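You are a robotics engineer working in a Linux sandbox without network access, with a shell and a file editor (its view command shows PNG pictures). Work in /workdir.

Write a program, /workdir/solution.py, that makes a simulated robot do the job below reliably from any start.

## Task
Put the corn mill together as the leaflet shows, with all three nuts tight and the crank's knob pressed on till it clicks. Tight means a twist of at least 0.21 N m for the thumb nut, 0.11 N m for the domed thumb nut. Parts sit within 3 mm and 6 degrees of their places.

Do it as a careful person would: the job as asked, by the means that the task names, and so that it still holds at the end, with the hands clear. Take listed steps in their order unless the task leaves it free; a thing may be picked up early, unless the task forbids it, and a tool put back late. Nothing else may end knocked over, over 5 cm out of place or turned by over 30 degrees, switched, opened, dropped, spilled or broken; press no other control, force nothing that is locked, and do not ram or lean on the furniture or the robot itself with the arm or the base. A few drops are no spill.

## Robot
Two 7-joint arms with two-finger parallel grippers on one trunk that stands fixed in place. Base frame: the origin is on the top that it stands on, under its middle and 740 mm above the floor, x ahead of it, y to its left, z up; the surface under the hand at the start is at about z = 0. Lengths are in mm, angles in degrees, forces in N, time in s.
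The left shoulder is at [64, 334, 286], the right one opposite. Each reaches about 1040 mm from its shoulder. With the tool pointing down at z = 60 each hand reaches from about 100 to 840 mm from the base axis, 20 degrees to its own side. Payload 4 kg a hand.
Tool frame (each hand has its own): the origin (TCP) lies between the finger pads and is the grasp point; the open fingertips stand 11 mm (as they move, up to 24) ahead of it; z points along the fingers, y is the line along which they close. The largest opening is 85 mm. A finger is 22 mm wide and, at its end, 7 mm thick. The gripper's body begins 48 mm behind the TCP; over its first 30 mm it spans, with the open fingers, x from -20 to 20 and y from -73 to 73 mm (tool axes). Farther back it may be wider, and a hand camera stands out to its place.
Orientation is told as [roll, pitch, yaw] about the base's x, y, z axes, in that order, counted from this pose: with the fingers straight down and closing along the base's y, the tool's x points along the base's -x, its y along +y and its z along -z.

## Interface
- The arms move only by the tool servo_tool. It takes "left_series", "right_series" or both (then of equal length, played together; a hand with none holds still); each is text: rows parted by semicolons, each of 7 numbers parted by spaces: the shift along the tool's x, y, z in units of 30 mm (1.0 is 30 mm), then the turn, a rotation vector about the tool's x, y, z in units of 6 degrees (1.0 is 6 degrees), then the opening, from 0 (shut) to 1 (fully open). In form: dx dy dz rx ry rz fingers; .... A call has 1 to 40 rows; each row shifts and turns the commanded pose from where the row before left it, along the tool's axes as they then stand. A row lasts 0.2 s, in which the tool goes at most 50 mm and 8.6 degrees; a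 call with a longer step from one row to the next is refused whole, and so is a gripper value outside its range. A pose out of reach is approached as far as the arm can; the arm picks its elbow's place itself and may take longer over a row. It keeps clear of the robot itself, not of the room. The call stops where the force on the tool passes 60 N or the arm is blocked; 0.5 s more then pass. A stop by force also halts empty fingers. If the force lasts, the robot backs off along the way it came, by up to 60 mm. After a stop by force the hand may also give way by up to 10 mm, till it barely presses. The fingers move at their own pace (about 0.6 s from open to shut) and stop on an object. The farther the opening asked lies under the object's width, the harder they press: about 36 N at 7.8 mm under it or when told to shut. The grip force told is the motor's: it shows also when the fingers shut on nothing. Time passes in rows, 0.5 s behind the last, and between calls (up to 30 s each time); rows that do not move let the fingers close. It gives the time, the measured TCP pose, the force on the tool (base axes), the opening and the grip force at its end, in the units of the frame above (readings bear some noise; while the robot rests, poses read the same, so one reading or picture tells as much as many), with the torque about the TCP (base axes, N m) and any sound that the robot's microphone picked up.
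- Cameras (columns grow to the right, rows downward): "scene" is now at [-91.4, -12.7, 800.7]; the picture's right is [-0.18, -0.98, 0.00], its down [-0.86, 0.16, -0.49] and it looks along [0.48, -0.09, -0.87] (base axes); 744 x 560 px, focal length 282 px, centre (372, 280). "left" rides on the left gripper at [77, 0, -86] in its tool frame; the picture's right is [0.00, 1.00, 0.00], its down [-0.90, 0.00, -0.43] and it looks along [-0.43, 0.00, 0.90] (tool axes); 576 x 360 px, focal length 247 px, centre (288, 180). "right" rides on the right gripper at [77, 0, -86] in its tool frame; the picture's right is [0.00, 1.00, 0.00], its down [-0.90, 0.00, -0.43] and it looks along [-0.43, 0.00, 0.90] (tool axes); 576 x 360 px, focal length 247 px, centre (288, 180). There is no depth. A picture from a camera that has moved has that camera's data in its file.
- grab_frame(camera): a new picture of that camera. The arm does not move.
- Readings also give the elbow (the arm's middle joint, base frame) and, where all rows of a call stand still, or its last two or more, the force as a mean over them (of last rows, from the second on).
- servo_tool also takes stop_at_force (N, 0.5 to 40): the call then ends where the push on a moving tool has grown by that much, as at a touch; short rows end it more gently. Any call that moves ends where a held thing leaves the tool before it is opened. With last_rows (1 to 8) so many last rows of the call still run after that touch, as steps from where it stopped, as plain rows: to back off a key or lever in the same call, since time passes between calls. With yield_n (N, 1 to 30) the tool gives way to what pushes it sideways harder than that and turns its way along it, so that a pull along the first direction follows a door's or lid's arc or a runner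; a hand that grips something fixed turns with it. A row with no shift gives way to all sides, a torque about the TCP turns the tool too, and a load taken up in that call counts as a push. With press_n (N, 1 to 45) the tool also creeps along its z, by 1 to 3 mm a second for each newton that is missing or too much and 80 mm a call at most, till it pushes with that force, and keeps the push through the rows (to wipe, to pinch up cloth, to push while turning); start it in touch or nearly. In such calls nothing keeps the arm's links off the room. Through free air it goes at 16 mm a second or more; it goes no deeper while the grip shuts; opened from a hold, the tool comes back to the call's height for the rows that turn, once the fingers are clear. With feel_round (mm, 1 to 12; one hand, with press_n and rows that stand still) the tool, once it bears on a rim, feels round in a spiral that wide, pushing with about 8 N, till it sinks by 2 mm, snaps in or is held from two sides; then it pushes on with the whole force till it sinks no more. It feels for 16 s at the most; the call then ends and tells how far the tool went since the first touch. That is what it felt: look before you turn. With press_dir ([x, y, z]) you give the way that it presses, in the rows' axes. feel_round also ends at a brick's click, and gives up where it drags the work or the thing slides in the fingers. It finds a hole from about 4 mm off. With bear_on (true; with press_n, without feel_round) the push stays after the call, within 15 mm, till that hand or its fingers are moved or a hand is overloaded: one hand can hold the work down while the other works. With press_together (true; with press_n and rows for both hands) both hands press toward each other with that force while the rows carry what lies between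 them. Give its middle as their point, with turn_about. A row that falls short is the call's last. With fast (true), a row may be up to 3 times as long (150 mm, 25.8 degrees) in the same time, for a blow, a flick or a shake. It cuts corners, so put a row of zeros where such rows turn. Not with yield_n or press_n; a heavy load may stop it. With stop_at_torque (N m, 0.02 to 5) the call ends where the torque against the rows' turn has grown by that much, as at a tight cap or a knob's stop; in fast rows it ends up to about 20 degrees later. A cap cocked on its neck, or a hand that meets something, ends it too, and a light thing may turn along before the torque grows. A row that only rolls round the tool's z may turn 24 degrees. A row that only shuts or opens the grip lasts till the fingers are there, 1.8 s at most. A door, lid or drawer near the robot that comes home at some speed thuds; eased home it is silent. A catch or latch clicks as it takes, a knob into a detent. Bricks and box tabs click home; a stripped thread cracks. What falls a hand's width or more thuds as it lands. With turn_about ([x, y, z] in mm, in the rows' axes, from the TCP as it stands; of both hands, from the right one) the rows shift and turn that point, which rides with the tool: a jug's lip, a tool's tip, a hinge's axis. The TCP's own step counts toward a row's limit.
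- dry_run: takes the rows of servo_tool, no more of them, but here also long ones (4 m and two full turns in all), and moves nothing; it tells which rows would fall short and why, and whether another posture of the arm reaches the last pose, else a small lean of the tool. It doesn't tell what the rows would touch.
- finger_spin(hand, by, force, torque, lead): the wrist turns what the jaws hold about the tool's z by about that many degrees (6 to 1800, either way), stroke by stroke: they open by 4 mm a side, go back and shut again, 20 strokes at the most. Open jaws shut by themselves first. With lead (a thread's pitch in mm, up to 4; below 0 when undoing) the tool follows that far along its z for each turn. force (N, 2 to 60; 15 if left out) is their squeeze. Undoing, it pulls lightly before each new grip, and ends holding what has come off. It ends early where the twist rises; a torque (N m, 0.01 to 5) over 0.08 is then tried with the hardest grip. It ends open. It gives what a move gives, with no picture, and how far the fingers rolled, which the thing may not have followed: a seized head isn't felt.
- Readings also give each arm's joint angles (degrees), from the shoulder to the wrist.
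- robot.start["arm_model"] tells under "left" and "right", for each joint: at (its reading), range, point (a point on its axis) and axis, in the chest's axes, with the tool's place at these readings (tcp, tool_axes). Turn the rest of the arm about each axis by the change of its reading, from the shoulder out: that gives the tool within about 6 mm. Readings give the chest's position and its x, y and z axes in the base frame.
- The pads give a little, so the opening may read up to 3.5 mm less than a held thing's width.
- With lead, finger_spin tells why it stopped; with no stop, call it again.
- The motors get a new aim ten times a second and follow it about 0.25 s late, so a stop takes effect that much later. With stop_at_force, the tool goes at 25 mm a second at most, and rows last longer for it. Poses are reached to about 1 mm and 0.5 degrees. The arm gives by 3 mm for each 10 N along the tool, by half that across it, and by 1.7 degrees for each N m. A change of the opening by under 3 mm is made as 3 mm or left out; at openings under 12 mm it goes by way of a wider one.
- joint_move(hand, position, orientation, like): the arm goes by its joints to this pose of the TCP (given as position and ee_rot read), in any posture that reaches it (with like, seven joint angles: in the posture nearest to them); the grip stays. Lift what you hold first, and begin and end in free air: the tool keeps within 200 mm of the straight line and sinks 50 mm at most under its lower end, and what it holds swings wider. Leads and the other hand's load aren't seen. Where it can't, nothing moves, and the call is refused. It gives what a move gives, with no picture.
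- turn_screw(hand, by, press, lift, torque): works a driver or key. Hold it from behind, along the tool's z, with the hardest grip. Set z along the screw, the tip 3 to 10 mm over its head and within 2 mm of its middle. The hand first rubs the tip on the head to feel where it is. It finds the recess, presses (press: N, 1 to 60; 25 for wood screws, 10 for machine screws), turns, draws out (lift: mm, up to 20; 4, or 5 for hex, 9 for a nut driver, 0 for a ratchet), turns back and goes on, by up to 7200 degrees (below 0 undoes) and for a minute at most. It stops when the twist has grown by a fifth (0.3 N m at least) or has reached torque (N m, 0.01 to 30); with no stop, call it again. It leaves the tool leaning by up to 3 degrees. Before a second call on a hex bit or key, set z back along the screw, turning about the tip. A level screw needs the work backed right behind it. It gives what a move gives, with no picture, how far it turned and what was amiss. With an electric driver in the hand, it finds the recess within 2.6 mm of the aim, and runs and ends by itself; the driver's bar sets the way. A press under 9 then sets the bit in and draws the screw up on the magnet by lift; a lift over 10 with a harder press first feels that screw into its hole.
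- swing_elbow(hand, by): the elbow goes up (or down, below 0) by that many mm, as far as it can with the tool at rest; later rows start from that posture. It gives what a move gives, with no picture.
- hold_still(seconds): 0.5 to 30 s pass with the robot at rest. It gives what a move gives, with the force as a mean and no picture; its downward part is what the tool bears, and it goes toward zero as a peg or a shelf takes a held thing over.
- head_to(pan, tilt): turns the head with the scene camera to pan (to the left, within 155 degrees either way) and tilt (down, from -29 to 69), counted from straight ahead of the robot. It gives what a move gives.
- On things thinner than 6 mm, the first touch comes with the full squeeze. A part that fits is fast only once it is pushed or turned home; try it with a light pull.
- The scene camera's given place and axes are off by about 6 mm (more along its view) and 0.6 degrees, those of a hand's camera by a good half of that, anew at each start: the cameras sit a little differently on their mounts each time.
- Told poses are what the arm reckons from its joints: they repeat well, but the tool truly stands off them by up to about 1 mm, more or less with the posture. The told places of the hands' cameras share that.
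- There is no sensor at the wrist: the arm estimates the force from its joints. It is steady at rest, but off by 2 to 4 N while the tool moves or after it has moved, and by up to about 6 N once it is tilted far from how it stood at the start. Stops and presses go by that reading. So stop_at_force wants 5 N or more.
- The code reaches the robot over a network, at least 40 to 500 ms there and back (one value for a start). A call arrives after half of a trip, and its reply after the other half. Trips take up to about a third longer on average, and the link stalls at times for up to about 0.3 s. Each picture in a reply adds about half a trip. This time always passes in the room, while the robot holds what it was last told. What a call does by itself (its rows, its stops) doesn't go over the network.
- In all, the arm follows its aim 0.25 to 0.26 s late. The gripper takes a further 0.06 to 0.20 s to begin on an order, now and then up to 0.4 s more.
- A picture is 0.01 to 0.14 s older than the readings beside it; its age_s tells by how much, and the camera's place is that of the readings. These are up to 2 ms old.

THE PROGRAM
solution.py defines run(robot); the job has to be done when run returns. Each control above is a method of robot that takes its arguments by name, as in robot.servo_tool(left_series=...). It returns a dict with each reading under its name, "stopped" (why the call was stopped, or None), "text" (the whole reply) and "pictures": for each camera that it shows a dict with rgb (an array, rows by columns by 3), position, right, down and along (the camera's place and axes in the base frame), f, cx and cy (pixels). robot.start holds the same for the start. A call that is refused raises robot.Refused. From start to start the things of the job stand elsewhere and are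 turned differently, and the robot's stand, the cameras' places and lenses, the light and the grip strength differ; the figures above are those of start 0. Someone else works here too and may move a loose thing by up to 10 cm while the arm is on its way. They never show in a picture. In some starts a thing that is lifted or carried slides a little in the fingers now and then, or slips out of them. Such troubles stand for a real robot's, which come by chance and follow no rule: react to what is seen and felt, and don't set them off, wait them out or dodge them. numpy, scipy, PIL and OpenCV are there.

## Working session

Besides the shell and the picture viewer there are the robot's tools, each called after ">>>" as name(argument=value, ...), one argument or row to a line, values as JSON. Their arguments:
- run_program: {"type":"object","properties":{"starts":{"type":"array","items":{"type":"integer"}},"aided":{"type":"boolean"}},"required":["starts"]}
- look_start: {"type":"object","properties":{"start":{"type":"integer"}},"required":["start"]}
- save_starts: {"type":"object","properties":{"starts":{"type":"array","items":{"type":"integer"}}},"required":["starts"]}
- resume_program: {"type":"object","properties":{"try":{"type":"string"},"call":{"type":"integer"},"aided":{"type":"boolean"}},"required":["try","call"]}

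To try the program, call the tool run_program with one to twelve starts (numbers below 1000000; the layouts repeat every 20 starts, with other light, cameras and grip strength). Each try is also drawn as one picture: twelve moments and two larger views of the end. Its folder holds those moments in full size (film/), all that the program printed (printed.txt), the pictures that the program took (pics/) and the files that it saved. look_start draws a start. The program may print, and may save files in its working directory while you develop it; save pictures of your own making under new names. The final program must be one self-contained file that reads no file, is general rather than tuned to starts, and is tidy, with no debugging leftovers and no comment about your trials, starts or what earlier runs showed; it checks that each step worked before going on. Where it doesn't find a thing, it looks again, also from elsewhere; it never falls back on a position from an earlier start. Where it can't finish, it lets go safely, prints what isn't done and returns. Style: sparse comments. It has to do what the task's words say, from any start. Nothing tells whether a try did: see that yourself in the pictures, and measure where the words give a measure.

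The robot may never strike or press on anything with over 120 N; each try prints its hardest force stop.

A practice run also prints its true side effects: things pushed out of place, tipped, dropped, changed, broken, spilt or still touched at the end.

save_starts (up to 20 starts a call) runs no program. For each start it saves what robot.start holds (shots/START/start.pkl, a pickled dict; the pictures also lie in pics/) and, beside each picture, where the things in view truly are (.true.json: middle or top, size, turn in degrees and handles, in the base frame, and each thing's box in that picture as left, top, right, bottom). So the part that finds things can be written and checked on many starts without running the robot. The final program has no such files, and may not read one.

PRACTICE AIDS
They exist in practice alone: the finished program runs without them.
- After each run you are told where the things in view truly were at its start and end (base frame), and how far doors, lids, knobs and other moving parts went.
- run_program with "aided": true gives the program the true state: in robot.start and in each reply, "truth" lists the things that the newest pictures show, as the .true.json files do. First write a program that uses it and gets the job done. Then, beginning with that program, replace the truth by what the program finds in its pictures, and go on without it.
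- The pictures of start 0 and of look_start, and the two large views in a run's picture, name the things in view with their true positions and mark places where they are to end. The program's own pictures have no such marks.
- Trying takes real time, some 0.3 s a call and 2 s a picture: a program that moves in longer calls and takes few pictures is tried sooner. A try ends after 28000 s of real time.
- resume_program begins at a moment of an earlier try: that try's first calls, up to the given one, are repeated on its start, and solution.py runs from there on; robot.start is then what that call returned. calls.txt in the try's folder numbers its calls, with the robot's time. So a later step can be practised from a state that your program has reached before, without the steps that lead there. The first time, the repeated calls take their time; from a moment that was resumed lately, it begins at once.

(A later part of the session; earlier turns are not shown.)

```bash
cd /workdir && cat src/k_job.py src/l_steps.py
```

```text
# ---------------------------------------------------------------- handling parts

LANE = Box((-52, 52), (-208, -55), (0, 60))  # what the drawer needs in front of the case


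class Hands:
    """Takes parts, carries them and puts them down."""

    def __init__(self, robot):
        self.room = Room()
        self.arms = [Arm(robot, name, self.room) for name in ('left', 'right')]
        self.scout = Scout(self.room)
        self.case = self.room.the(CASE)

    def reach_for(self, thing, plan):
        """Brings the open fingers round the thing."""
        arm, plan.arm.grip = plan.arm, plan.grip
        note('reach for', thing.name, arm.name, plan.grip.tilt, plan.cost)
        narrower = plan.grip.wide < arm.gap
        if narrower:
            arm.fingers(plan.grip.wide)
        arm.travel(raised(thing.T @ plan.hold, HOVER), [thing.T @ plan.hold])
        if not narrower:
            arm.fingers(plan.grip.wide)
        view = self.room.look(arm)
        score = self.scout.confirm(thing, view)
        if thing.base is None and thing not in self.scout.examined:
            self.scout.cross_check(thing, view, score)
        tool = thing.T @ plan.hold
        over = thing.hull[:, 2].max() + 8 - (apply(tool, plan.grip.hand[:, :3])[:, 2] - plan.grip.hand[:, 3]).min()
        arm.go(raised(tool, min(over, HOVER)), step=15)
        self.scout.confirm(thing, self.room.look(arm))
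        self.scout.glance(view)
        tool = thing.T @ plan.hold
        arm.go(raised(tool, min(over, HOVER)))
        arm.go(tool, step=4, stop_at_force=12)

    def take(self, thing, plan):
        arm = plan.arm
        self.reach_for(thing, plan)
        arm.fingers(0)
        note('gripped', arm.gap, plan.grip.width, arm.squeeze, arm.force)
        if not -3 < arm.gap - plan.grip.width < 2.2:
            arm.fingers(plan.grip.wide)
            thing.root.lost = True
            thing.ride_on(None)
            thing.lost = True
            raise Trouble(f'the fingers missed the {thing.name}')
        thing.ride_on(arm)
        thing.own = shift(y=inverse(plan.hold)[1, 3] - thing.own[1, 3]) @ thing.own
        arm.load, tool = thing, arm.aim
        arm.go(raised(tool, 30), step=10)
        arm.go(raised(tool, HOVER), step=25)

    def let_go(self, arm, base, seat, up):
        thing, arm.load = arm.load, None
        note('let go', thing.name, (inverse(base.T @ seat if base else seat) @ thing.T)[:3, 3], arm.force)
        thing.base, thing.own = base, seat
        arm.fingers(arm.grip.wide - 4)
        arm.go(raised(arm.aim, 20), step=8)
        arm.go(raised(arm.aim, up - 20), step=25)

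    def free_places(self, thing, rests):
        """Poses in which the thing could rest out of the way, the handiest first."""
        room, cells = self.room, self.scout.cells
        space = np.minimum.reduce([room.edge_distance(cells) - 20, room.fixed_distance(cells) - 50]
                                  + [other.distance(cells) - other.hull[:, 2].max() / 4 for other in room.things
                                     if other is not thing and other.base not in self.arms])
        if not self.case.lost:
            space = np.minimum(space, LANE.distance(apply(inverse(self.case.T), cells)) - 10)
        space -= thing.model.radius
        reach = np.array([np.linalg.norm((cells - arm.chain.shoulder)[:, :2], axis=1) for arm in self.arms])
        cost = np.linalg.norm(cells - thing.centre, axis=1) / 10 + np.maximum(70 - space, 0) + np.abs(reach - 460).mean(0) / 4
        cost += np.maximum(150 - cells[:, 0], 0) / 3
        cost[space < 15] = np.inf
        places = []
        while len(places) < 8 and cost.min() < np.inf:
            places.append(cells[cost.argmin()])
            cost[np.linalg.norm(cells - places[-1], axis=1) < 80] = np.inf
        return [T for rest in rests for place in places for T in restings(thing.model, place, rest)]

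    def set_down(self, arm, places):
        """Puts the load on the table, in the first of these poses that the arm manages."""
        thing = arm.load
        for place in places:
            cost, spin = best_spin(arm, thing, place, inverse(thing.own), arm.grip.hand, HOVER, least=0)
            if cost < np.inf:
                arm.travel(raised(place @ spin @ inverse(thing.own), HOVER))
                fit_in_hand(thing, self.room.look(arm))
                tool = place @ spin @ inverse(thing.own)
                arm.go(raised(tool, 35), step=15)
                if not arm.line(raised(tool, 10), step=4, stop_at_force=10):
                    arm.line(raised(tool, -3), step=1.5, stop_at_force=5)
                self.let_go(arm, None, shift(*(thing.T - place)[:2, 3]) @ place, HOVER)
                if place[2, 2] < 0.99:  # it may have rolled or toppled
                    self.look_again(thing)
                return
        raise NoPlan(f'there is no place for the {thing.name}')

    def set_aside(self, thing, suits=lambda: True, righting=False):
        """Moves a loose thing to a free place that suits, if need be as it lies; tells whether there was a way."""
        start, takes = thing.T, list(ways_to_take(thing, self.arms, GRIPS[thing.model] + SPARE_GRIPS[thing.model]))
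        places = self.free_places(thing, rests_up_to(thing)[:-1 if righting else None])
        for i, place in enumerate(places if takes else ()):
            plan = plan_move(takes, thing, place, HOVER)
            thing.T = place
            suitable = plan and suits()
            thing.T = start
            if suitable:
                note('set aside', thing.name, place[:3, 3], place[2, :3])
                self.take(thing, plan)
                self.set_down(plan.arm, places[i:] + places[:i])
                return True
        return False

    def drag(self, thing):
        arm, tool, way = plan_drag(thing, self.arms)
        note('drag', thing.name, arm.name, way)
        arm.fingers(0)
        arm.travel(raised(tool, HOVER), [tool, shift(*way) @ tool])
        arm.go(raised(tool, 15), step=8, stop_at_force=12)
        arm.line(raised(tool, -8), step=2, stop_at_force=5)
        arm.press(7, between(arm.aim, shift(*way) @ arm.aim, 3, 8))
        arm.go(raised(arm.aim, 20), step=5)
        arm.go(raised(arm.aim, HOVER - 20), step=25)
        self.look_again(thing)

    def look_again(self, thing):
        thing.lost = True
        self.scout.search()
        if thing.lost:
            raise Trouble(f'the {thing.name} has got away')

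    def prepare(self, thing, goal, top, arms, choice):
        """A plan to bring the thing to the goal; where there is none, it or its neighbours are moved first."""
        def plan(ignore=()):
            return plan_move(ways_to_take(thing, arms, choice, ignore), thing, goal, top, ignore)

        def any_takes(ignore=()):
            return ways_to_take(thing, self.arms, GRIPS[thing.model] + SPARE_GRIPS[thing.model], ignore)

        def can_be_righted():
            takes = list(any_takes())
            return any(plan_move(takes, thing, T, HOVER) for rest in rests_up_to(thing)[:-1]
                       for T in restings(thing.model, thing.centre, rest))

        def make_room(hindered, *poses):
            hand = np.vstack([apply(T @ hindered.hold, hindered.grip.hand[:, :3]) for T in poses])
            return any(self.set_aside(other) for other in sorted(others, key=lambda other: other.distance(hand).min())[:2])
        for _ in range(6):
            direct = plan()
            if direct:
                return direct
            others = [other for other in self.room.loose if other is not thing]
            hindered = plan(others)
            if hindered and make_room(hindered, thing.T, goal):
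                continue
            if thing.base:
                break
            tipped = len(rests_up_to(thing)) > 1
            if self.set_aside(thing, plan) or tipped and (self.set_aside(thing, righting=True)
                                                          or self.set_aside(thing, can_be_righted)):
                continue
            hindered = next(any_takes(others), None)
            if not (hindered and make_room(hindered, thing.T)):
                self.drag(thing)
        raise NoPlan(f'no grip suits the {thing.name}')

    def head_room(self, goal, entry):
        """From how high the load comes down: it arrives above all of the mill."""
        mill = max(thing.hull[:, 2].max() for thing in self.room.things if thing.root is self.case)
        return max(entry + 30, mill + 15 - goal[2, 3])

    def aim(self, arm, base, seat):
        """Looks at the load and at where it goes; gives the tool's pose that has the load on its seat."""
        view = self.room.look(arm)
        fit_in_hand(arm.load, view)
        self.scout.confirm(base, view)
        return base.T @ seat @ inverse(arm.load.own)

    def line_up(self, arm, base, seat, entry):
        """Brings the load to just above its way in; gives the tool's pose that has it on the seat."""
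        load, top = arm.load, self.head_room(base.T @ seat, entry)
        cost, spin = best_spin(arm, load, base.T @ seat, inverse(load.own), arm.grip.hand, top, least=0)
        if cost == np.inf:
            raise NoPlan(f'the {load.name} cannot be put on in this grip')
        tool = base.T @ seat @ spin @ inverse(load.own)
        arm.travel(raised(tool, top), [tool])
        for _ in range(2):
            tool = self.aim(arm, base, seat @ spin)
            if strain(arm, tool, entry + 4, arm.grip.hand, [load], -1) == np.inf:
                raise Trouble(f'the {load.name} sits askew in the fingers')
            arm.go(raised(tool, entry + 4), step=12, stop_at_force=15)
        return tool

    def sink(self, arm, tool):
        """Lowers the tool to this pose, feeling for the way in at each rim; tells how far it stays short."""
        def short():
            return arm.T[2, 3] - tool[2, 3]
        for _ in range(4):
            start = short()
            heights = np.r_[np.arange(start, start - 8, -2), np.arange(start - 8, 6, -4), np.arange(6, -2.1, -2)]
            arm.play([raised(tool, h) for h in np.unique(heights[(heights < start) & (heights > -2.1)])[::-1]], stop_at_force=7)
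            note('sink', arm.reply['stopped'], arm.T[:3, 3] - tool[:3, 3], arm.force)
            if short() < 2:
                break
            stuck = short()
            if arm.load.model is CRANK and stuck < 15:
                self.feel_for_square(arm)
            if short() > stuck - 1.5:
                arm.press(8, [arm.aim] * 5, feel_round=5)
            note('feel', arm.T[:3, 3] - tool[:3, 3], arm.force)
            tool = shift(*(arm.T - tool)[:2, 3]) @ tool
            if not 2 < short() < stuck - 1.5:
                break
        arm.press(8, [arm.aim] * 6)
        note('press', arm.T[:3, 3] - tool[:3, 3], arm.force)
        return short()

    def feel_for_square(self, arm):
        """Turns the crank to and fro on the spindle, so that it drops onto the square."""
        hub, start = arm.load.T[:3, 3], arm.T[2, 3]
        for side in 1, -1:
            angles = side * np.r_[np.arange(3, 50, 3), np.arange(48, -1, -4)]
            arm.press(5, [shift(*hub) @ turn(Z, angle) @ shift(*-hub) @ arm.aim for angle in angles])
            if arm.T[2, 3] < start - 1.5:
                break

    def insert(self, arm, base, seat, entry):
        """Lowers the load onto its seat, and keeps hold of it."""
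        short = self.sink(arm, self.line_up(arm, base, seat, entry))
        if short > 3.5:
            fit_in_hand(arm.load, self.room.look(arm))
            short = (arm.load.T - base.T @ seat)[2, 3]
        if short > 3.5:
            raise Trouble(f'the {arm.load.name} stays {short:.0f} mm above its seat')

    def feel_top(self, arm, thing):
        """Comes down on the thing with shut fingers; tells how far above its top they touch."""
        top = apply(thing.T, Z * thing.model.hull[:, 2].max())
        tool = tool_pose(top, heading(-arm.T[:3, 0])) @ shift(z=-fingertip(0))
        arm.go(raised(arm.aim, (tool - arm.aim)[2, 3] + 20), step=10)
        arm.fingers(0)
        arm.go(raised(tool, 20))
        arm.line(raised(tool, -8), step=2, stop_at_force=5)
        arm.press(5, [arm.aim] * 4)
        note('top', thing.name, (arm.T - tool)[:3, 3], arm.force)
        return (arm.T - tool)[2, 3]

    def put_back(self, arm):
        if arm.load.model is SPINDLE and abs(arm.grip.tilt) < 40 and not self.room.the(HOLDER).lost:
            self.insert(arm, self.room.the(HOLDER), IN_HOLDER, 21)
            self.let_go(arm, self.room.the(HOLDER), IN_HOLDER, HOVER)
        else:
            self.set_down(arm, self.free_places(arm.load, RESTS[arm.load.model]))

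    def withdraw(self):
        """Takes both hands straight up and away from what they were at."""
        for arm in sorted(self.arms, key=lambda arm: arm.busy):
            arm.aim = arm.T
            if arm.load is None and arm.squeeze > 5:
                arm.fingers(arm.gap + 14)
            if arm.busy:
                arm.twin.park(arm.body(arm.q))
            hand, near = arm.spheres(), self.room.things
            points = apply(arm.T, hand[:, :3])
            tops = [thing.hull[:, 2].max() for thing in near if thing is not arm.load
                    and np.linalg.norm((thing.centre - arm.T[:3, 3])[:2]) < thing.model.radius + 100 and thing.model is not LEAFLET]
            rise = max(tops + [80]) + 25 - (points[:, 2] - hand[:, 3]).min()
            while rise > 0 and arm.chain.posture(raised(arm.T, rise)) is None:
                rise -= 15
            if rise > 0:
                arm.line(raised(arm.T, rise), step=5, stop_at_force=20)
            arm.busy = False


# ---------------------------------------------------------------- the job

class Step:
    """A part, its seat on the case, and how far above the seat its way in begins. Nuts have a thread and a torque."""

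    def __init__(self, model, x, y, z, entry, pitch=None, torque=None):
        self.model, self.seat, self.entry, self.pitch, self.torque = model, shift(x, y, z), entry, pitch, torque


STEPS = (Step(DRAWER, 0, -21.3, 12, 20), Step(RING_BURR, 0, 0, 74, 8), Step(SPINDLE, 0, 0, 61, 21),
         Step(CONE_BURR, 0, 0, 84, 130), Step(HOPPER, 0, 0, 93, 120),
         Step(SLEEVE, POST_X, 0, 74, 103), Step(SLEEVE, -POST_X, 0, 74, 103),
         Step(BRIDGE, 0, 0, 150, 63), Step(BUSH, 0, 0, 150, 63),
         Step(THUMB_NUT, POST_X, 0, 162, 15, 1.25, 0.32), Step(THUMB_NUT, -POST_X, 0, 162, 15, 1.25, 0.32),
         Step(SETTING_RING, 0, 0, 174, 39), Step(CRANK, 0, 0, 190, 23),
         Step(DOMED_NUT, 0, 0, 203, 10, 1.0, 0.18), Step(KNOB, PIN_X, 0, 201, 21))
TURNS = 6  # from where a nut takes hold to its seat
LOOSE_SAG, TIGHT_SAG = 7.0, 2.5  # of the crank, before and after its nut is on
ON_PIN = shift(PIN_X, 0, 11)


class Job(Hands):
    def part_for(self, step):
        """The part that is on its seat already, else the one in a hand, else a loose one."""
        parts = [thing for thing in self.room.things if thing.model is step.model]
        seated = [thing for thing in parts if thing.root is self.case]
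        here = [thing for thing in seated if step.model in (DRAWER, KNOB)
                or np.linalg.norm((thing.T - self.case.T @ step.seat)[:2, 3]) < 30]
        free = sorted((thing for thing in parts if thing not in seated), key=lambda thing: thing.base not in self.arms)
        if self.case.lost or not here + free:
            raise Trouble(f'the {(CASE if self.case.lost else step.model).name} is not to be found')
        return (here + free)[0]

    def fetch(self, thing, seat, entry, arms=None, choice=None):
        """Gives the arm that then holds the thing."""
        arms, choice = arms or self.arms, choice or GRIPS[thing.model]
        if thing.base in self.arms and (thing.base not in arms or thing.base.grip not in choice):
            self.put_back(thing.base)
        if thing.base not in self.arms:
            goal = self.case.T @ seat
            self.take(thing, self.prepare(thing, goal, self.head_room(goal, entry), arms, choice))
        return thing.base

    def put_on(self, step, thing, seat=None):
        seat = step.seat if seat is None else seat
        if thing.base is not self.case:
            arm = self.fetch(thing, seat, step.entry)
            self.insert(arm, self.case, seat, step.entry)
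            self.let_go(arm, self.case, seat, max(step.entry + 30, 80))

    def slide_in(self, step, drawer):
        if drawer.base is not self.case:
            if drawer.base is None:
                self.clear_lane(drawer)
            self.feed(drawer, step)
        self.push_home(drawer, step.seat, self.drawer_gap(drawer, step.seat))
        if self.drawer_gap(drawer, step.seat) > 2:
            raise Trouble('the drawer is not home')
        drawer.own = step.seat

    def clear_lane(self, drawer):
        for _ in range(6):
            others = [thing for thing in self.room.loose if thing is not drawer
                      and LANE.distance(apply(inverse(self.case.T), thing.hull)).min() < 3]
            if not others:
                return
            if not any(self.set_aside(thing) for thing in others):
                break
        raise NoPlan('the way of the drawer cannot be cleared')

    def feed(self, drawer, step):
        """Slides the drawer in as far as the fingers allow."""
        out = shift(0, -114, 2.5) @ step.seat
        arm = self.fetch(drawer, out, step.entry)
        arm.go(self.line_up(arm, self.case, out, step.entry), step=4, stop_at_force=10)
        tool = self.aim(arm, self.case, out)
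        across, inward = self.case.T[:3, 0], self.case.T[:3, 1]
        for side, up in (0, 0), (0, 1.5), (0, -2), (1.5, 0), (-1.5, 0):
            mouth = shift(*side * across + up * Z) @ tool
            arm.go(mouth)
            if not arm.line(shift(*inward * 22) @ mouth, step=2.5, stop_at_force=6):
                break
        else:
            arm.line(tool)
            raise Trouble('the drawer does not enter')
        arm.line(shift(*inward * 84) @ raised(tool, -1), step=4, stop_at_force=8)
        left = (inverse(self.case.T @ step.seat) @ drawer.T)[1, 3]
        if left < -45:
            arm.line(tool, step=10)
            raise Trouble('the drawer jams')
        self.let_go(arm, self.case, shift(y=left) @ step.seat, 80)

    def drawer_gap(self, drawer, seat):
        """Looks how far the drawer stands out."""
        front = apply(drawer.T, list(itertools.product((-45, 0, 45), (-65, -45), (25, 45))))
        view = self.scout.look_closely(front, 250, heading(self.case.T[:3, 1]), 90, 25)
        if view:
            self.scout.confirm(self.case, view)
            score, _ = fit_along(drawer, view, self.room.things, lambda y: shift(y=-y) @ seat, np.arange(-1, 60, 1.5))
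            note('drawer', (seat - drawer.own)[1, 3], score)
        return (seat - drawer.own)[1, 3]

    def push_home(self, drawer, seat, gap):
        """Pushes the drawer by its knob, with the fingers shut."""
        pushes = [Grip(stabbing((0, -84, 23), 8, yaw, tilt), 0, tilt).T for yaw in (90, -90) for tilt in (0, 15, -15)]
        cost, arm, push = min(((sum(strain(arm, self.case.T @ T @ push, 90, hand_spheres(0), [drawer]) for T in (drawer.own, seat))
                                + 10 * abs(push[1, 2]), arm, push) for arm in self.arms for push in pushes), key=first)
        if cost == np.inf:
            raise NoPlan('the drawer is out of reach')
        start, inward = drawer.T @ push, self.case.T[:3, 1]
        arm.fingers(0)
        arm.travel(raised(start, 90), [start])
        arm.go(raised(start, 30), step=20)
        arm.go(start, step=4, stop_at_force=10)
        arm.line(shift(*inward * max(gap - 2, 0)) @ start, step=4, stop_at_force=12)
        arm.line(shift(*inward * (gap + 13)) @ start, step=1.5, stop_at_force=5)
        note('pushed', arm.reply['stopped'], (arm.T - start)[:3, 3] @ inward - gap, arm.force)
        drawer.own = shift(y=min((arm.T - start)[:3, 3] @ inward - gap - 3, 0)) @ seat
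        arm.go(shift(*inward * -10) @ arm.aim, step=5)
        arm.go(raised(arm.aim, 90), step=25)

    def hang_crank(self, step, crank):
        """The crank goes on as in the leaflet, unless no hand could then hold it for its nut."""
        costs = {0: 0, 180: 25, 90: 50, 270: 50}
        yaw = min(costs, key=lambda yaw: costs[yaw] + plan_fork(self.arms, crank, self.case.T @ hanging(yaw, 0)).cost)
        note('crank yaw', yaw)
        self.put_on(step, crank, hanging(yaw, 0))
        crank.own = hanging(heading(crank.own[:, 0]), LOOSE_SAG)

    def screw_on(self, step, nut, arms=None, prepare=lambda: None):
        arms, thread = arms or self.arms, TURNS * step.pitch
        if nut.base is self.case:
            prepare()
            plan = plan_from_above(nut, arms)
            self.reach_for(nut, plan)
            arm = plan.arm
        else:
            start = raised(step.seat, thread)
            arm = self.fetch(nut, start, step.entry - thread, arms, upright_grips(nut.model))
            prepare()
            self.insert(arm, self.case, start, step.entry - thread)
            arm.load, nut.base, nut.own = None, self.case, start
        self.tighten(arm, nut, step)
        arm.fingers(arm.grip.wide)
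        high = self.feel_top(arm, nut)
        arm.go(raised(arm.aim, 60), step=15)
        if abs(high) > 3:
            nut.own = raised(step.seat, max(high, 0))
            raise Trouble(f'the {nut.name} is {high:.0f} mm off its seat')

    def tighten(self, arm, nut, step):
        """Spins the nut down, setting the fingers on it anew after each spell."""
        left = (nut.own - step.seat)[2, 3]
        end = np.r_[arm.T[:2, 3], (step.seat @ arm.grip.T)[2, 3]]
        for _ in range(7):
            reply = arm.call('finger_spin', hand=arm.name, by=1800, lead=step.pitch, torque=step.torque)
            arm.aim, arm.opening = arm.T, arm.gap / FULL_GAP
            left = max(left - reply['fingers rolled'] / 360 * step.pitch, 0)
            nut.own = raised(step.seat, left)
            note('spin', left, arm.T[:3, 3] - end, arm.gap, arm.force, arm.torque)
            if 10 < arm.gap < arm.grip.width:
                nut.ride_on(None)
                nut.lost = True
                raise Trouble(f'the {nut.name} has come off')
            if 'torque asked for' in (reply['stopped'] or ''):
                nut.own = step.seat
                return
            arm.fingers(arm.grip.width + 9)
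            arm.go(tool_pose(end + left * Z, heading(-arm.T[:, 0])), step=2)
        raise Trouble(f'the {nut.name} does not get tight')

    def lock_crank(self, step, nut):
        """Screws on the domed nut. One hand forks the crank's end, or the spindle would turn along."""
        crank = self.room.the(CRANK)
        self.scout.spot_crank()
        yaw = heading(crank.own[:, 0])
        fork = plan_fork(self.arms, crank, self.case.T @ hanging(yaw, 0))
        if fork.arm is None:
            raise NoPlan('no hand can hold the crank')
        note('fork', fork.arm.name, fork.cost, fork.grip.tilt)
        self.screw_on(step, nut, [fork.arm.twin], lambda: self.hold_crank(fork, hanging(yaw, 0) @ fork.hold))
        fork.arm.fingers(38)
        crank.own = hanging(yaw - 2, TIGHT_SAG)  # the nut has taken it along through the fork's play
        self.withdraw()

    def hold_crank(self, fork, hold):
        arm = fork.arm
        arm.travel(raised(self.case.T @ hold, 60), [self.case.T @ hold])
        arm.fingers(40)
        arm.go(self.case.T @ hold, step=4, stop_at_force=10)
        arm.fingers(0)
        note('forked', arm.gap)
        if not 12 < arm.gap < 32:
            raise Trouble('the fingers missed the crank')
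        arm.fingers(25)
        arm.busy = True

    def press_on(self, step, knob):
        crank = self.room.the(CRANK)
        if knob.base is not crank:
            self.scout.spot_crank()
            seat = shift(*apply(crank.own @ ON_PIN, Z * step.entry) - Z * step.entry)
            arm = self.fetch(knob, seat, step.entry, choice=upright_grips(KNOB))
            self.find_pin(arm, self.line_up(arm, self.case, seat, step.entry), step.entry)
            crank.own = hanging(heading((inverse(self.case.T) @ knob.T)[:, 3]), TIGHT_SAG)
            self.let_go(arm, crank, ON_PIN, 60)
        plan = plan_from_above(knob, self.arms)
        arm = plan.arm
        arm.travel(raised(knob.T @ plan.hold, 60))
        if self.feel_top(arm, knob) < -10:
            knob.ride_on(None)
            knob.lost = True
            raise Trouble('the knob is not on its pin')
        for push in range(10, 45, 6):  # the pin leans outward under the push
            arm.press(push, [shift(*crank.T[:2, 0] * min(k / 5, 1)) @ arm.aim for k in range(1, 10)])
            note('press knob', push, (arm.T - knob.T)[:3, 3], arm.force)
            if 'snap' in self.room.sounds or 'click' in self.room.sounds:
                arm.go(raised(arm.aim, 60), step=6)
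                return
        raise Trouble('the knob does not click')

    def find_pin(self, arm, tool, entry):
        """Lowers the knob onto its pin. It hops about to find it, as the crank would swing away from a rub."""
        self.room.sounds = ''
        for spot in np.vstack([[0, 0], circle(2.2, 0, 2.3)[:, :2], circle(4.2, 0, 2.6)[:, :2]]):
            there = shift(*spot) @ tool
            arm.go(raised(arm.aim, (tool - arm.aim)[2, 3] + entry + 4), raised(there, entry + 4), step=5)
            stopped = arm.line(raised(there, -9), step=2, stop_at_force=6)
            if stopped and (arm.T - tool)[2, 3] > 11:
                arm.press(6, [arm.aim] * 4)
            note('pin', spot, stopped, (arm.T - there)[:3, 3], arm.force)
            if not stopped:
                break
            if (arm.T - tool)[2, 3] < 11:
                return
        raise Trouble('the knob does not find its pin')

    def do(self, step):
        """Does one step, with more tries if it goes wrong."""
        actions = {DRAWER: self.slide_in, THUMB_NUT: self.screw_on, CRANK: self.hang_crank, DOMED_NUT: self.lock_crank,
                   KNOB: self.press_on}
        self.weigh(None)
        for attempt in range(12):
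            try:
                if attempt:
                    self.withdraw()
                self.scout.catch_up([CASE, step.model] + [HOLDER] * (step.model is SPINDLE))
                for arm in self.arms:
                    if arm.load and (arm.load.model is not step.model or attempt % 2 == 0):
                        self.put_back(arm)
                actions.get(step.model, self.put_on)(step, self.part_for(step))
                return True
            except Trouble as trouble:
                print(f'{step.model.name}: {trouble}')
                note('TROUBLE', str(trouble))
                self.weigh(trouble)
        return False

    def weigh(self, trouble):
        """Holds the trouble against the pose last made for; where no pose is left, all get a new chance."""
        if trouble is None or isinstance(trouble, NoPlan):
            for arm in self.arms:
                arm.setbacks = []
        elif self.room.errand:
            arm, T = self.room.errand
            arm.setbacks += [T] * (4 if isinstance(trouble, NoWay) else 1)
        self.room.errand = None

    def leave(self):
        """Puts down what is held and draws the arms in."""
        for _ in range(3 if self.scout.surveyed else 0):
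            with contextlib.suppress(Trouble):
                self.withdraw()
                for arm in self.arms:
                    if arm.load:
                        self.put_back(arm)
                for arm in self.arms:
                    arm.park()
                return


def run(robot):
    job, steps = Job(robot), list(STEPS)
    try:
        while steps and job.do(steps[0]):
            del steps[0]
    finally:
        job.leave()
        print(f'Not fitted: {", ".join(step.model.name for step in steps)}.' if steps else 'The mill is put together.')
```

```bash
cd /workdir && cat src/j_scout.py src/c_models.py
```

```text
# ---------------------------------------------------------------- looking around

# Things that may be taken for each other are told apart together; the big ones come first.
KINDS = ([CASE], [DRAWER], [HOPPER], [HOLDER], [BRIDGE], [CRANK], [KNOB], [RING_BURR, SLEEVE, SLEEVE, CONE_BURR],
         [BUSH, THUMB_NUT, THUMB_NUT, SETTING_RING], [DOMED_NUT])
IN_HOLDER = shift(z=8)


def alike(model, other):
    return model is other or any(model in kind and other in kind for kind in KINDS)


class Station:
    """A tool pose from which an arm's camera sees the target clear of the fingers, slanting towards the yaw."""

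    def __init__(self, arm, target, yaw, slant, distance):
        sight = apply(arm.camera, distance * unit(np.array([0, -0.24, 1])))
        self.arm, self.T, self.distance = arm, tool_pose(target, yaw, slant - 12) @ shift(*-sight), distance
        self.q, hand = arm.chain.posture(self.T), hand_spheres(FULL_GAP)
        self.free = (self.q is not None and (apply(self.T, hand[:, :3])[:, 2] - hand[:, 3]).min() > arm.room.floor
                     and arm.room.clearance(arm, self.q, hand, other=False)[0] > 25)

    def covers(self, points, things=()):
        lens = self.arm.lens
        lens.T = self.T @ self.arm.camera
        row = lens.project(points)[:, 1] / lens.size[1]
        return lens.shows(points, things, 15) & (row < 0.63) & (np.linalg.norm(points - lens.eye, axis=1) < self.distance + 100)

    def effort(self):
        return 1 + np.abs(self.q - self.arm.q).max() / 250

    def visit(self):
        """The picture from there, or None if the arm finds no way."""
        try:
            self.arm.travel(self.T)
        except NoWay:
            return None
        if self.arm.gap < 60:
            self.arm.fingers(FULL_GAP)
        return self.arm.room.look(self.arm)


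class Scout:
    """Keeps the places of the room's things true to what the cameras show."""

    def __init__(self, room):
        self.room, self.cells, self.searches, self.examined, self.surveyed = room, None, {}, set(), False
        room.inventory = [Thing(model, None, lost=True) for model in itertools.chain([LEAFLET], *KINDS)]
        room.inventory.append(Thing(SPINDLE, IN_HOLDER, room.the(HOLDER)))

    @property
    def free_arms(self):
        return [arm for arm in self.room.arms if arm.load is None]

    @property
    def missing(self):
        return [thing for thing in self.room.inventory if thing.lost and thing.model is not LEAFLET]

    def overview(self, find):
        """What find() makes of the head's picture; the head turns while that is nothing."""
        for pan in None, 0, -25, 25:
            if pan is not None:
                self.room.arms[0].call('head_to', pan=pan, tilt=58)
            found = find(self.room.look())
            if found is not None:
                return found
        return None

    def survey(self):
        room, leaflet = self.room, self.room.the(LEAFLET)
        for arm in room.arms:
            arm.go(raised(arm.T, max(room.floor + 40 - arm.T[2, 3], 0)))
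        room.table = self.overview(find_table)
        if room.table is None:
            raise Trouble('the table is not to be seen')
        cells = apply(room.table, list(itertools.product(range(-385, 386, 22), range(-583, 584, 22), [10])))
        self.cells = cells[room.fixed_distance(cells) > 10]
        for arm in room.arms:
            views = [room.look(arm)]
            arm.park()
            note('calibrated', calibrate(arm, views + [room.look(arm)]))
        leaflet.own = self.overview(lambda view: find_leaflet(view, room))
        leaflet.lost = leaflet.own is None
        views = self.search()
        if not leaflet.lost:
            seek(leaflet, views, room.things, 36, np.arange(-5, 5.1))
            settle(leaflet, views, room.things)
        self.surveyed = True

    def search(self):
        """Looks for all that is lost: first round where it was, then all over the table, ever more closely."""
        room, views, sighted, doubts, wanted = self.room, [], {}, [], self.missing
        last = {thing: thing.centre * [1, 1, 0] for thing in wanted if thing.own is not None}
        rounds = [(140, 2, 300, 6), (280, 2, 330, 15)] if last else []
        rounds += [(np.inf, 1, 400, 60), (np.inf, 1, 360, 10), (np.inf, 2, 330, 30)]
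        for count, (reach, times, distance, spare) in enumerate(rounds):
            self.set_floor()
            cells = self.cells[room.open_space(self.cells) > 8]
            if reach < np.inf:
                cells = cells[np.linalg.norm(cells[:, None] - list(last.values()), axis=-1).min(1) < reach]
            cells = cells[sum((self.shown(cells, view) for view in views), np.zeros(len(cells))) < times]
            for view in self.sweep(cells, distance, spare):
                views.append(view)
                if last:  # a falling part may have knocked others away
                    self.glance(view)
            for thing in self.missing:
                if thing not in wanted:
                    wanted.append(thing)
                    last[thing] = thing.centre * [1, 1, 0]
            unsure = doubts[:3]
            for _ in range(3):
                views += [view for thing in unsure for view in self.examine(thing, wanted, sighted)]
                doubts = self.recognise(wanted, views, sighted, anyhow=bool(last) or count > 1)
                unsure = [thing for thing in room.loose if thing in wanted and len(close_ups(thing, views)) < 2
                          and (thing in last or thing.T[2, 2] < 0.99 and thing.model is not KNOB)]
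                if not unsure:
                    break
            note('still lost', [thing.name for thing in wanted if thing.lost])
            if not self.missing:
                break
        self.examined -= set(wanted)
        self.examined |= {thing for thing in wanted if not thing.lost and len(close_ups(thing, views)) > 1}
        self.searches = {thing: self.searches.get(thing, 0) + 1 for thing in self.missing}
        self.set_floor()
        if room.the(CASE) in wanted and not room.the(CASE).lost:
            self.find_front(room.the(CASE))
        return views

    def set_floor(self):
        room = self.room
        lost = {thing.model for thing in room.inventory if thing.root.lost}
        room.floor = 230.0 if CASE in lost else 185.0 if lost & {SPINDLE, DRAWER} else 100.0

    def examine(self, thing, wanted, sighted):
        """Takes two slanting pictures from close by, which tell what lies there and how."""
        self.set_floor()
        views, yaw, spread = [], heading(thing.T[:, 2]), 180 if abs(thing.T[2, 2]) > 0.9 else 40
        for _ in range(2):
            view = self.look_closely(thing.hull[::9], 220, yaw, spread, 45)
            if view:
                views.append(view)
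                yaw, spread = heading(thing.centre - view.eye) + 180, 110
        others = [other for other in self.room.things if other.root not in wanted]
        for model in {other.model for other in wanted if alike(other.model, thing.model)} if views else ():
            sighted[model, views[0]] = [near for rest in RESTS[model] for near in poses_near(thing.centre, model, rest, views, others)
                                        if self.room.has_space_for(near)]
        return views

    def catch_up(self, needed):
        """Searches for what is lost: once for any thing, three times for those of the needed shapes."""
        if not self.surveyed:
            self.survey()
        if any(self.searches.get(thing, 0) < (3 if thing.model in needed else 1) for thing in self.missing):
            self.search()

    def shown(self, cells, view):
        return view.shows(cells, self.room.things, 15) & (np.linalg.norm(cells - view.eye, axis=1) < 520)

    def sweep(self, cells, distance, spare):
        """Takes pictures till they show all but so many of the cells, as far as the arms can."""
        stations = []
        for arm, (x, y) in itertools.product(self.free_arms, np.unique(np.rint(cells[:, :2] / 100), axis=0) * 100):
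            target = np.array([x, y, 0])
            for yaw in heading(target - arm.chain.shoulder) + np.array([0, 90, 180, 270]):
                tries = (Station(arm, target, yaw, slant, distance + more) for slant, more in ((5, 0), (20, 80), (-20, 80)))
                stations += itertools.islice((station for station in tries if station.free), 1)
        covered, worth, views = {station: station.covers(cells) for station in stations}, np.ones(len(cells)), []
        while stations and worth.sum() > spare and len(views) < 12:
            stations.sort(key=lambda station: -worth[covered[station]].sum() / station.effort())
            gains = [worth[station.covers(cells, self.room.things)].sum() / station.effort() for station in stations[:10]]
            if max(gains) < spare / 10:
                break
            station = stations.pop(np.argmax(gains))
            view = station.visit()
            if view:
                views.append(view)
                worth[covered[station]] *= 0.5
                worth[self.shown(cells, view)] = 0
        note('swept', len(cells), len(views), worth.sum())
        return views

    def look_closely(self, points, distance, yaw, spread, slant):
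        """A picture of the points, slanting towards about this heading; None if there is none to be had."""
        options = []
        for arm, by, side in itertools.product(self.free_arms, np.linspace(-spread, spread, 9), (1, -1)):
            for less, more in (0, 0), (15, 0), (15, 110):
                station = Station(arm, points.mean(0), yaw + by + 180 * (side < 0), side * (slant - less), distance + more)
                if station.free:
                    shown = station.covers(points, self.room.things).mean()
                    options.append((abs(by) / spread + less / 10 + more / 40 + station.effort() - 6 * shown, station))
        return next(filter(None, (station.visit() for _, station in sorted(options, key=first)[:4])), None)

    def recognise(self, wanted, views, sighted, anyhow):
        """Places those of the wanted things that the pictures show; gives the doubtful sightings of the others."""
        room, doubts = self.room, []
        for thing in wanted:
            thing.base, thing.lost = None, True
        for kind in (*KINDS, [SPINDLE]):
            things = [thing for thing in wanted if thing.model in kind]
            for model, view in itertools.product(dict.fromkeys(thing.model for thing in things), views):
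                for rest in RESTS[model] if anyhow else [RESTS[model][model is KNOB]]:
                    if (model, rest, view) not in sighted:
                        count = kind.count(model) + (1 if model.radius > 55 else 3)
                        sighted[model, rest, view] = sightings(view, room, model, rest, count, room.things)
            candidates = [seen for some in sighted.values() for seen in some if seen.model in kind]
            found, runners_up = identify(candidates, views, room.things, [thing.model for thing in things])
            doubts += runners_up
            for seen in found:
                thing = next(thing for thing in things if thing.lost and thing.model is seen.model)
                thing.own, thing.lost = seen.T, False
        spindle, holder = room.the(SPINDLE), room.the(HOLDER)
        if spindle.lost and not holder.lost:
            standing = Thing(SPINDLE, IN_HOLDER, holder)
            note('standing', evidence(standing, showing(standing, views), room.things))
            if evidence(standing, showing(standing, views), room.things) > 0.2:
                spindle.own, spindle.base, spindle.lost = IN_HOLDER, holder, False
            else:
                doubts.insert(0, standing)
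        return doubts

    def find_front(self, case):
        """The case's long sides look alike from above; its label tells the front."""
        for _ in range(4):
            face = apply(case.T, list(itertools.product((-73, 0, 73), [-62], (20, 40))))
            view = self.look_closely(face, 280, heading(case.T[:3, 1]), 45, 40)
            if view:
                self.confirm(case, view)
                if shows_label(view, case, [thing for thing in self.room.things if thing is not case]):
                    return
            case.T = case.T @ turn(Z, 180)
        case.lost = True

    def spot_crank(self):
        """Looks which way the crank on the mill points; small differences are left to the hands."""
        case, crank, things = self.room.the(CASE), self.room.the(CRANK), self.room.things
        view = self.look_closely(apply(case.T, circle(PIN_X, 200, 30)[:, :3]), 240, 0, 180, 15)
        if view:
            self.confirm(case, view)
            start, kept = crank.own, Outline(view, crank, things).score()
            score, by = fit_along(crank, view, things, lambda by: turn(Z, by) @ start, np.arange(-180, 180, 1.5))
            note('crank', kept, by, score)
            if abs(by) < 2.5 or score < max(kept + 0.1, 0.3):
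                crank.own = start

    def confirm(self, thing, view):
        """Fits the thing anew and gives the score; where the picture has nothing there, it counts as lost."""
        thing, things = thing.root, self.room.things
        before = thing.T
        score, share = refit(thing, view, things, 0.5 if thing.model is CASE else 3.0)
        note('confirm', thing.name, score, share, (thing.T - before)[:3, 3], rotvec(inverse(before) @ thing.T)[2])
        if share < 0.15:
            thing.T = before
        elif score < (0.3 if thing.model is CASE else 0.36):
            thing.T, thing.lost = before, True
            raise Trouble(f'the {thing.name} is not where it was')
        return score

    def cross_check(self, thing, view, score):
        """Counts the thing as lost, with its like, if the picture has it facing another way or being one of them."""
        others = [other for other in self.room.things if other is not thing]
        kin = [other for other in self.room.inventory
               if other.base is None and other.model is not thing.model and alike(other.model, thing.model)]
        rivals = [Thing(thing.model, spun(thing, flip)) for flip in flips(thing)[1:]]
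        rivals += [Thing(model, thing.T) for model in dict.fromkeys(other.model for other in kin) if thing.T[2, 2] > 0.9]
        scores = [refit(rival, view, others)[0] for rival in rivals]
        note('rivals', np.array(scores))
        if max(scores, default=0) > score + 0.08:
            for other in [thing] + [other for other in kin if other.model is rivals[np.argmax(scores)].model]:
                other.lost = True
            raise Trouble(f'the {thing.name} is not as it seemed')

    def glance(self, view):
        """Notes which of the loose things in plain sight are no longer at their places."""
        for thing in self.room.loose + [self.room.the(HOLDER)]:
            if not thing.lost and np.linalg.norm(thing.centre - view.eye) < 380 and view.shows(thing.hull[::9]).all():
                score, share = refit(Thing(thing.model, thing.T), view, [other for other in self.room.things if other is not thing])
                thing.lost = share > 0.8 and score < 0.27
                note('glance', thing.name, score, share)


# ---------------------------------------------------------------- the parts, each upright on z = 0
# Rims are drawn at the middle of their bevels.

POST_X, PIN_X = 88.0, 80.0
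CASE = Model(
    'case',
    Box((-101.8, 101.8), (-59.8, 59.8), (51.8, 73.6), 'brown'), Box((-107.6, 107.6), (-67.6, 67.6), (0.5, 6.5), 'grey'),
    Box((-101.8, -41), (-59.8, 59.8), (6.5, 51.8), 'brown'), Box((41, 101.8), (-59.8, 59.8), (6.5, 51.8), 'brown'),
    Box((-41, 41), (-59.8, 59.8), (6.5, 11.8), 'brown'), Box((-41, 41), (50, 59.8), (11.8, 51.8), 'brown'),
    tube(34, 28.5, 73.6, 80.7, 'grey'), tube(10, 5.1, 73.6, 79.8, 'brass'),
    *[tube(3.9, 0, 73.6, 176, 'grey', shift(x)) for x in (-POST_X, POST_X)], period=360)
DRAWER = Model(
    'drawer',
    Box((-45.6, 45.6), (-46.3, -38.7), (0.5, 43.4), 'wood'), Box((-35.2, 35.2), (-38.7, 60.6), (0.2, 4.6), 'wood'),
    Box((-40, -35.2), (-38.7, 64), (0.2, 36.2), 'wood'), Box((35.2, 40), (-38.7, 64), (0.2, 36.2), 'wood'),
    Box((-35.2, 35.2), (60.6, 65.4), (0.2, 34.3), 'wood'),
    tube(8.7, 0, 53, 64.7, 'brass', shift(z=23.5) @ turn(X, 90)), period=360)
RING_BURR = Model('ring burr', Lathe([(21.3, 0.4), (27.7, 0.4), (27.7, 24.8), (26.8, 25.7), (23.3, 25.7)], 'grey'))
HOLDER = Model('spindle holder', Box((-26.9, 26.9), (-26.9, 26.9), (0.3, 27.6), 'wood'), period=90)
SPINDLE = Model(
    'spindle', Lathe([(0, 0.3), (4.9, 0.3), (4.9, 20), (8.9, 20), (8.9, 22.7), (4.9, 22.7), (4.9, 129.8), (3.3, 129.8),
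                      (3.3, 141), (2.7, 141), (2.7, 151.5), (0, 151.5)], 'grey'), period=90)
CONE_BURR = Model('cone burr', Lathe([(5.6, 0.5), (18.7, 0.5), (18.7, 3.3), (10.4, 20), (10.4, 31.8), (5.6, 31.8)], 'grey'))
HOPPER = Model('hopper', Lathe([(28.5, 0.5), (33, 0.5), (33, 10.8), (52.8, 39.6), (52.8, 55.8), (49.8, 55.8), (49.8, 42),
                                (24.4, 10.4), (24.4, 7), (28.5, 7)], 'red'))
SLEEVE = Model('sleeve', tube(9.9, 4.8, 0.5, 76, 'grey'))
BRIDGE = Model('bridge', Box((-104.7, 104.7), (-15.8, 15.8), (0.5, 11.6), 'grey'),
               holes=[(-POST_X, 0, 11.6, 5.2), (0, 0, 11.6, 10.1), (POST_X, 0, 11.6, 5.2)], period=180)
BUSH = Model('bush', Lathe([(5.4, 0.5), (8.9, 0.5), (8.9, 12.4), (13.4, 12.4), (13.4, 23.2), (5.4, 23.2)], 'brass'))
THUMB_NUT = Model('thumb nut', Lathe([(4.5, 0.5), (9.3, 0.5), (9.3, 3.5), (14.6, 3.5), (14.6, 14.3), (4.5, 14.3)], 'brass'))
SETTING_RING = Model('setting ring', tube(16.8, 5, 0.5, 15.2, 'cream'))
CRANK = Model('crank', tube(11.9, 0, 0.5, 11.3, 'grey'), tube(10.9, 0, 0.5, 11.3, 'grey', shift(PIN_X)),
              Box((9.5, PIN_X - 8.3), (-6.7, 6.7), (0.5, 11), 'grey'), tube(3.9, 0, 11.3, 31.5, 'grey', shift(PIN_X)),
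              Box((-3.5, 3.5), (-3.5, 3.5), (0.5, 11.3), 'grey'), period=360)
DOMED_NUT = Model('domed nut', Lathe([(0, 12), (3.4, 12), (3.4, 0.5), (12.4, 0.5), (12.4, 9.8), (11, 13.5), (8.2, 16.7),
                                      (4, 18.6), (0, 19)], 'grey'))
KNOB = Model('knob', Lathe([(4.5, 0), (12.3, 0), (12.8, 21.6), (16.1, 28.2), (16.1, 37.4), (13.4, 41.1), (5.4, 44.8),
                            (0, 44.8), (0, 21), (4.5, 21)], 'wood'))
LEANING = shift(y=-96) @ turn(X, -27)
LEAFLET = Model('leaflet', Box((-210, 210), (0, 3), (0, 297), 'grey', LEANING),
                Box((-207, 207), (3, 140), (3, 294), None, LEANING), period=360)

MAST = Model('mast', tube(50, 0, 0, 90), Box((-115, 68), (-28, 28), (85, 110)),
             tube(24, 0, 0, 690, T=shift(z=100) @ turn(Y, -14.2)), Box((-200, -112), (-65, 65), (745, 880)))
PEDESTAL = tube(50, 0, 0, 290)
SHOULDER = Lathe([(0, 0), (62, 0), (62, 210), (85, 230), (85, 420), (0, 420)])
COARSE_HAND = np.array([[0, 0, -10, 60], [0, 0, -70, 80], [20, 0, -140, 80]], float)
```

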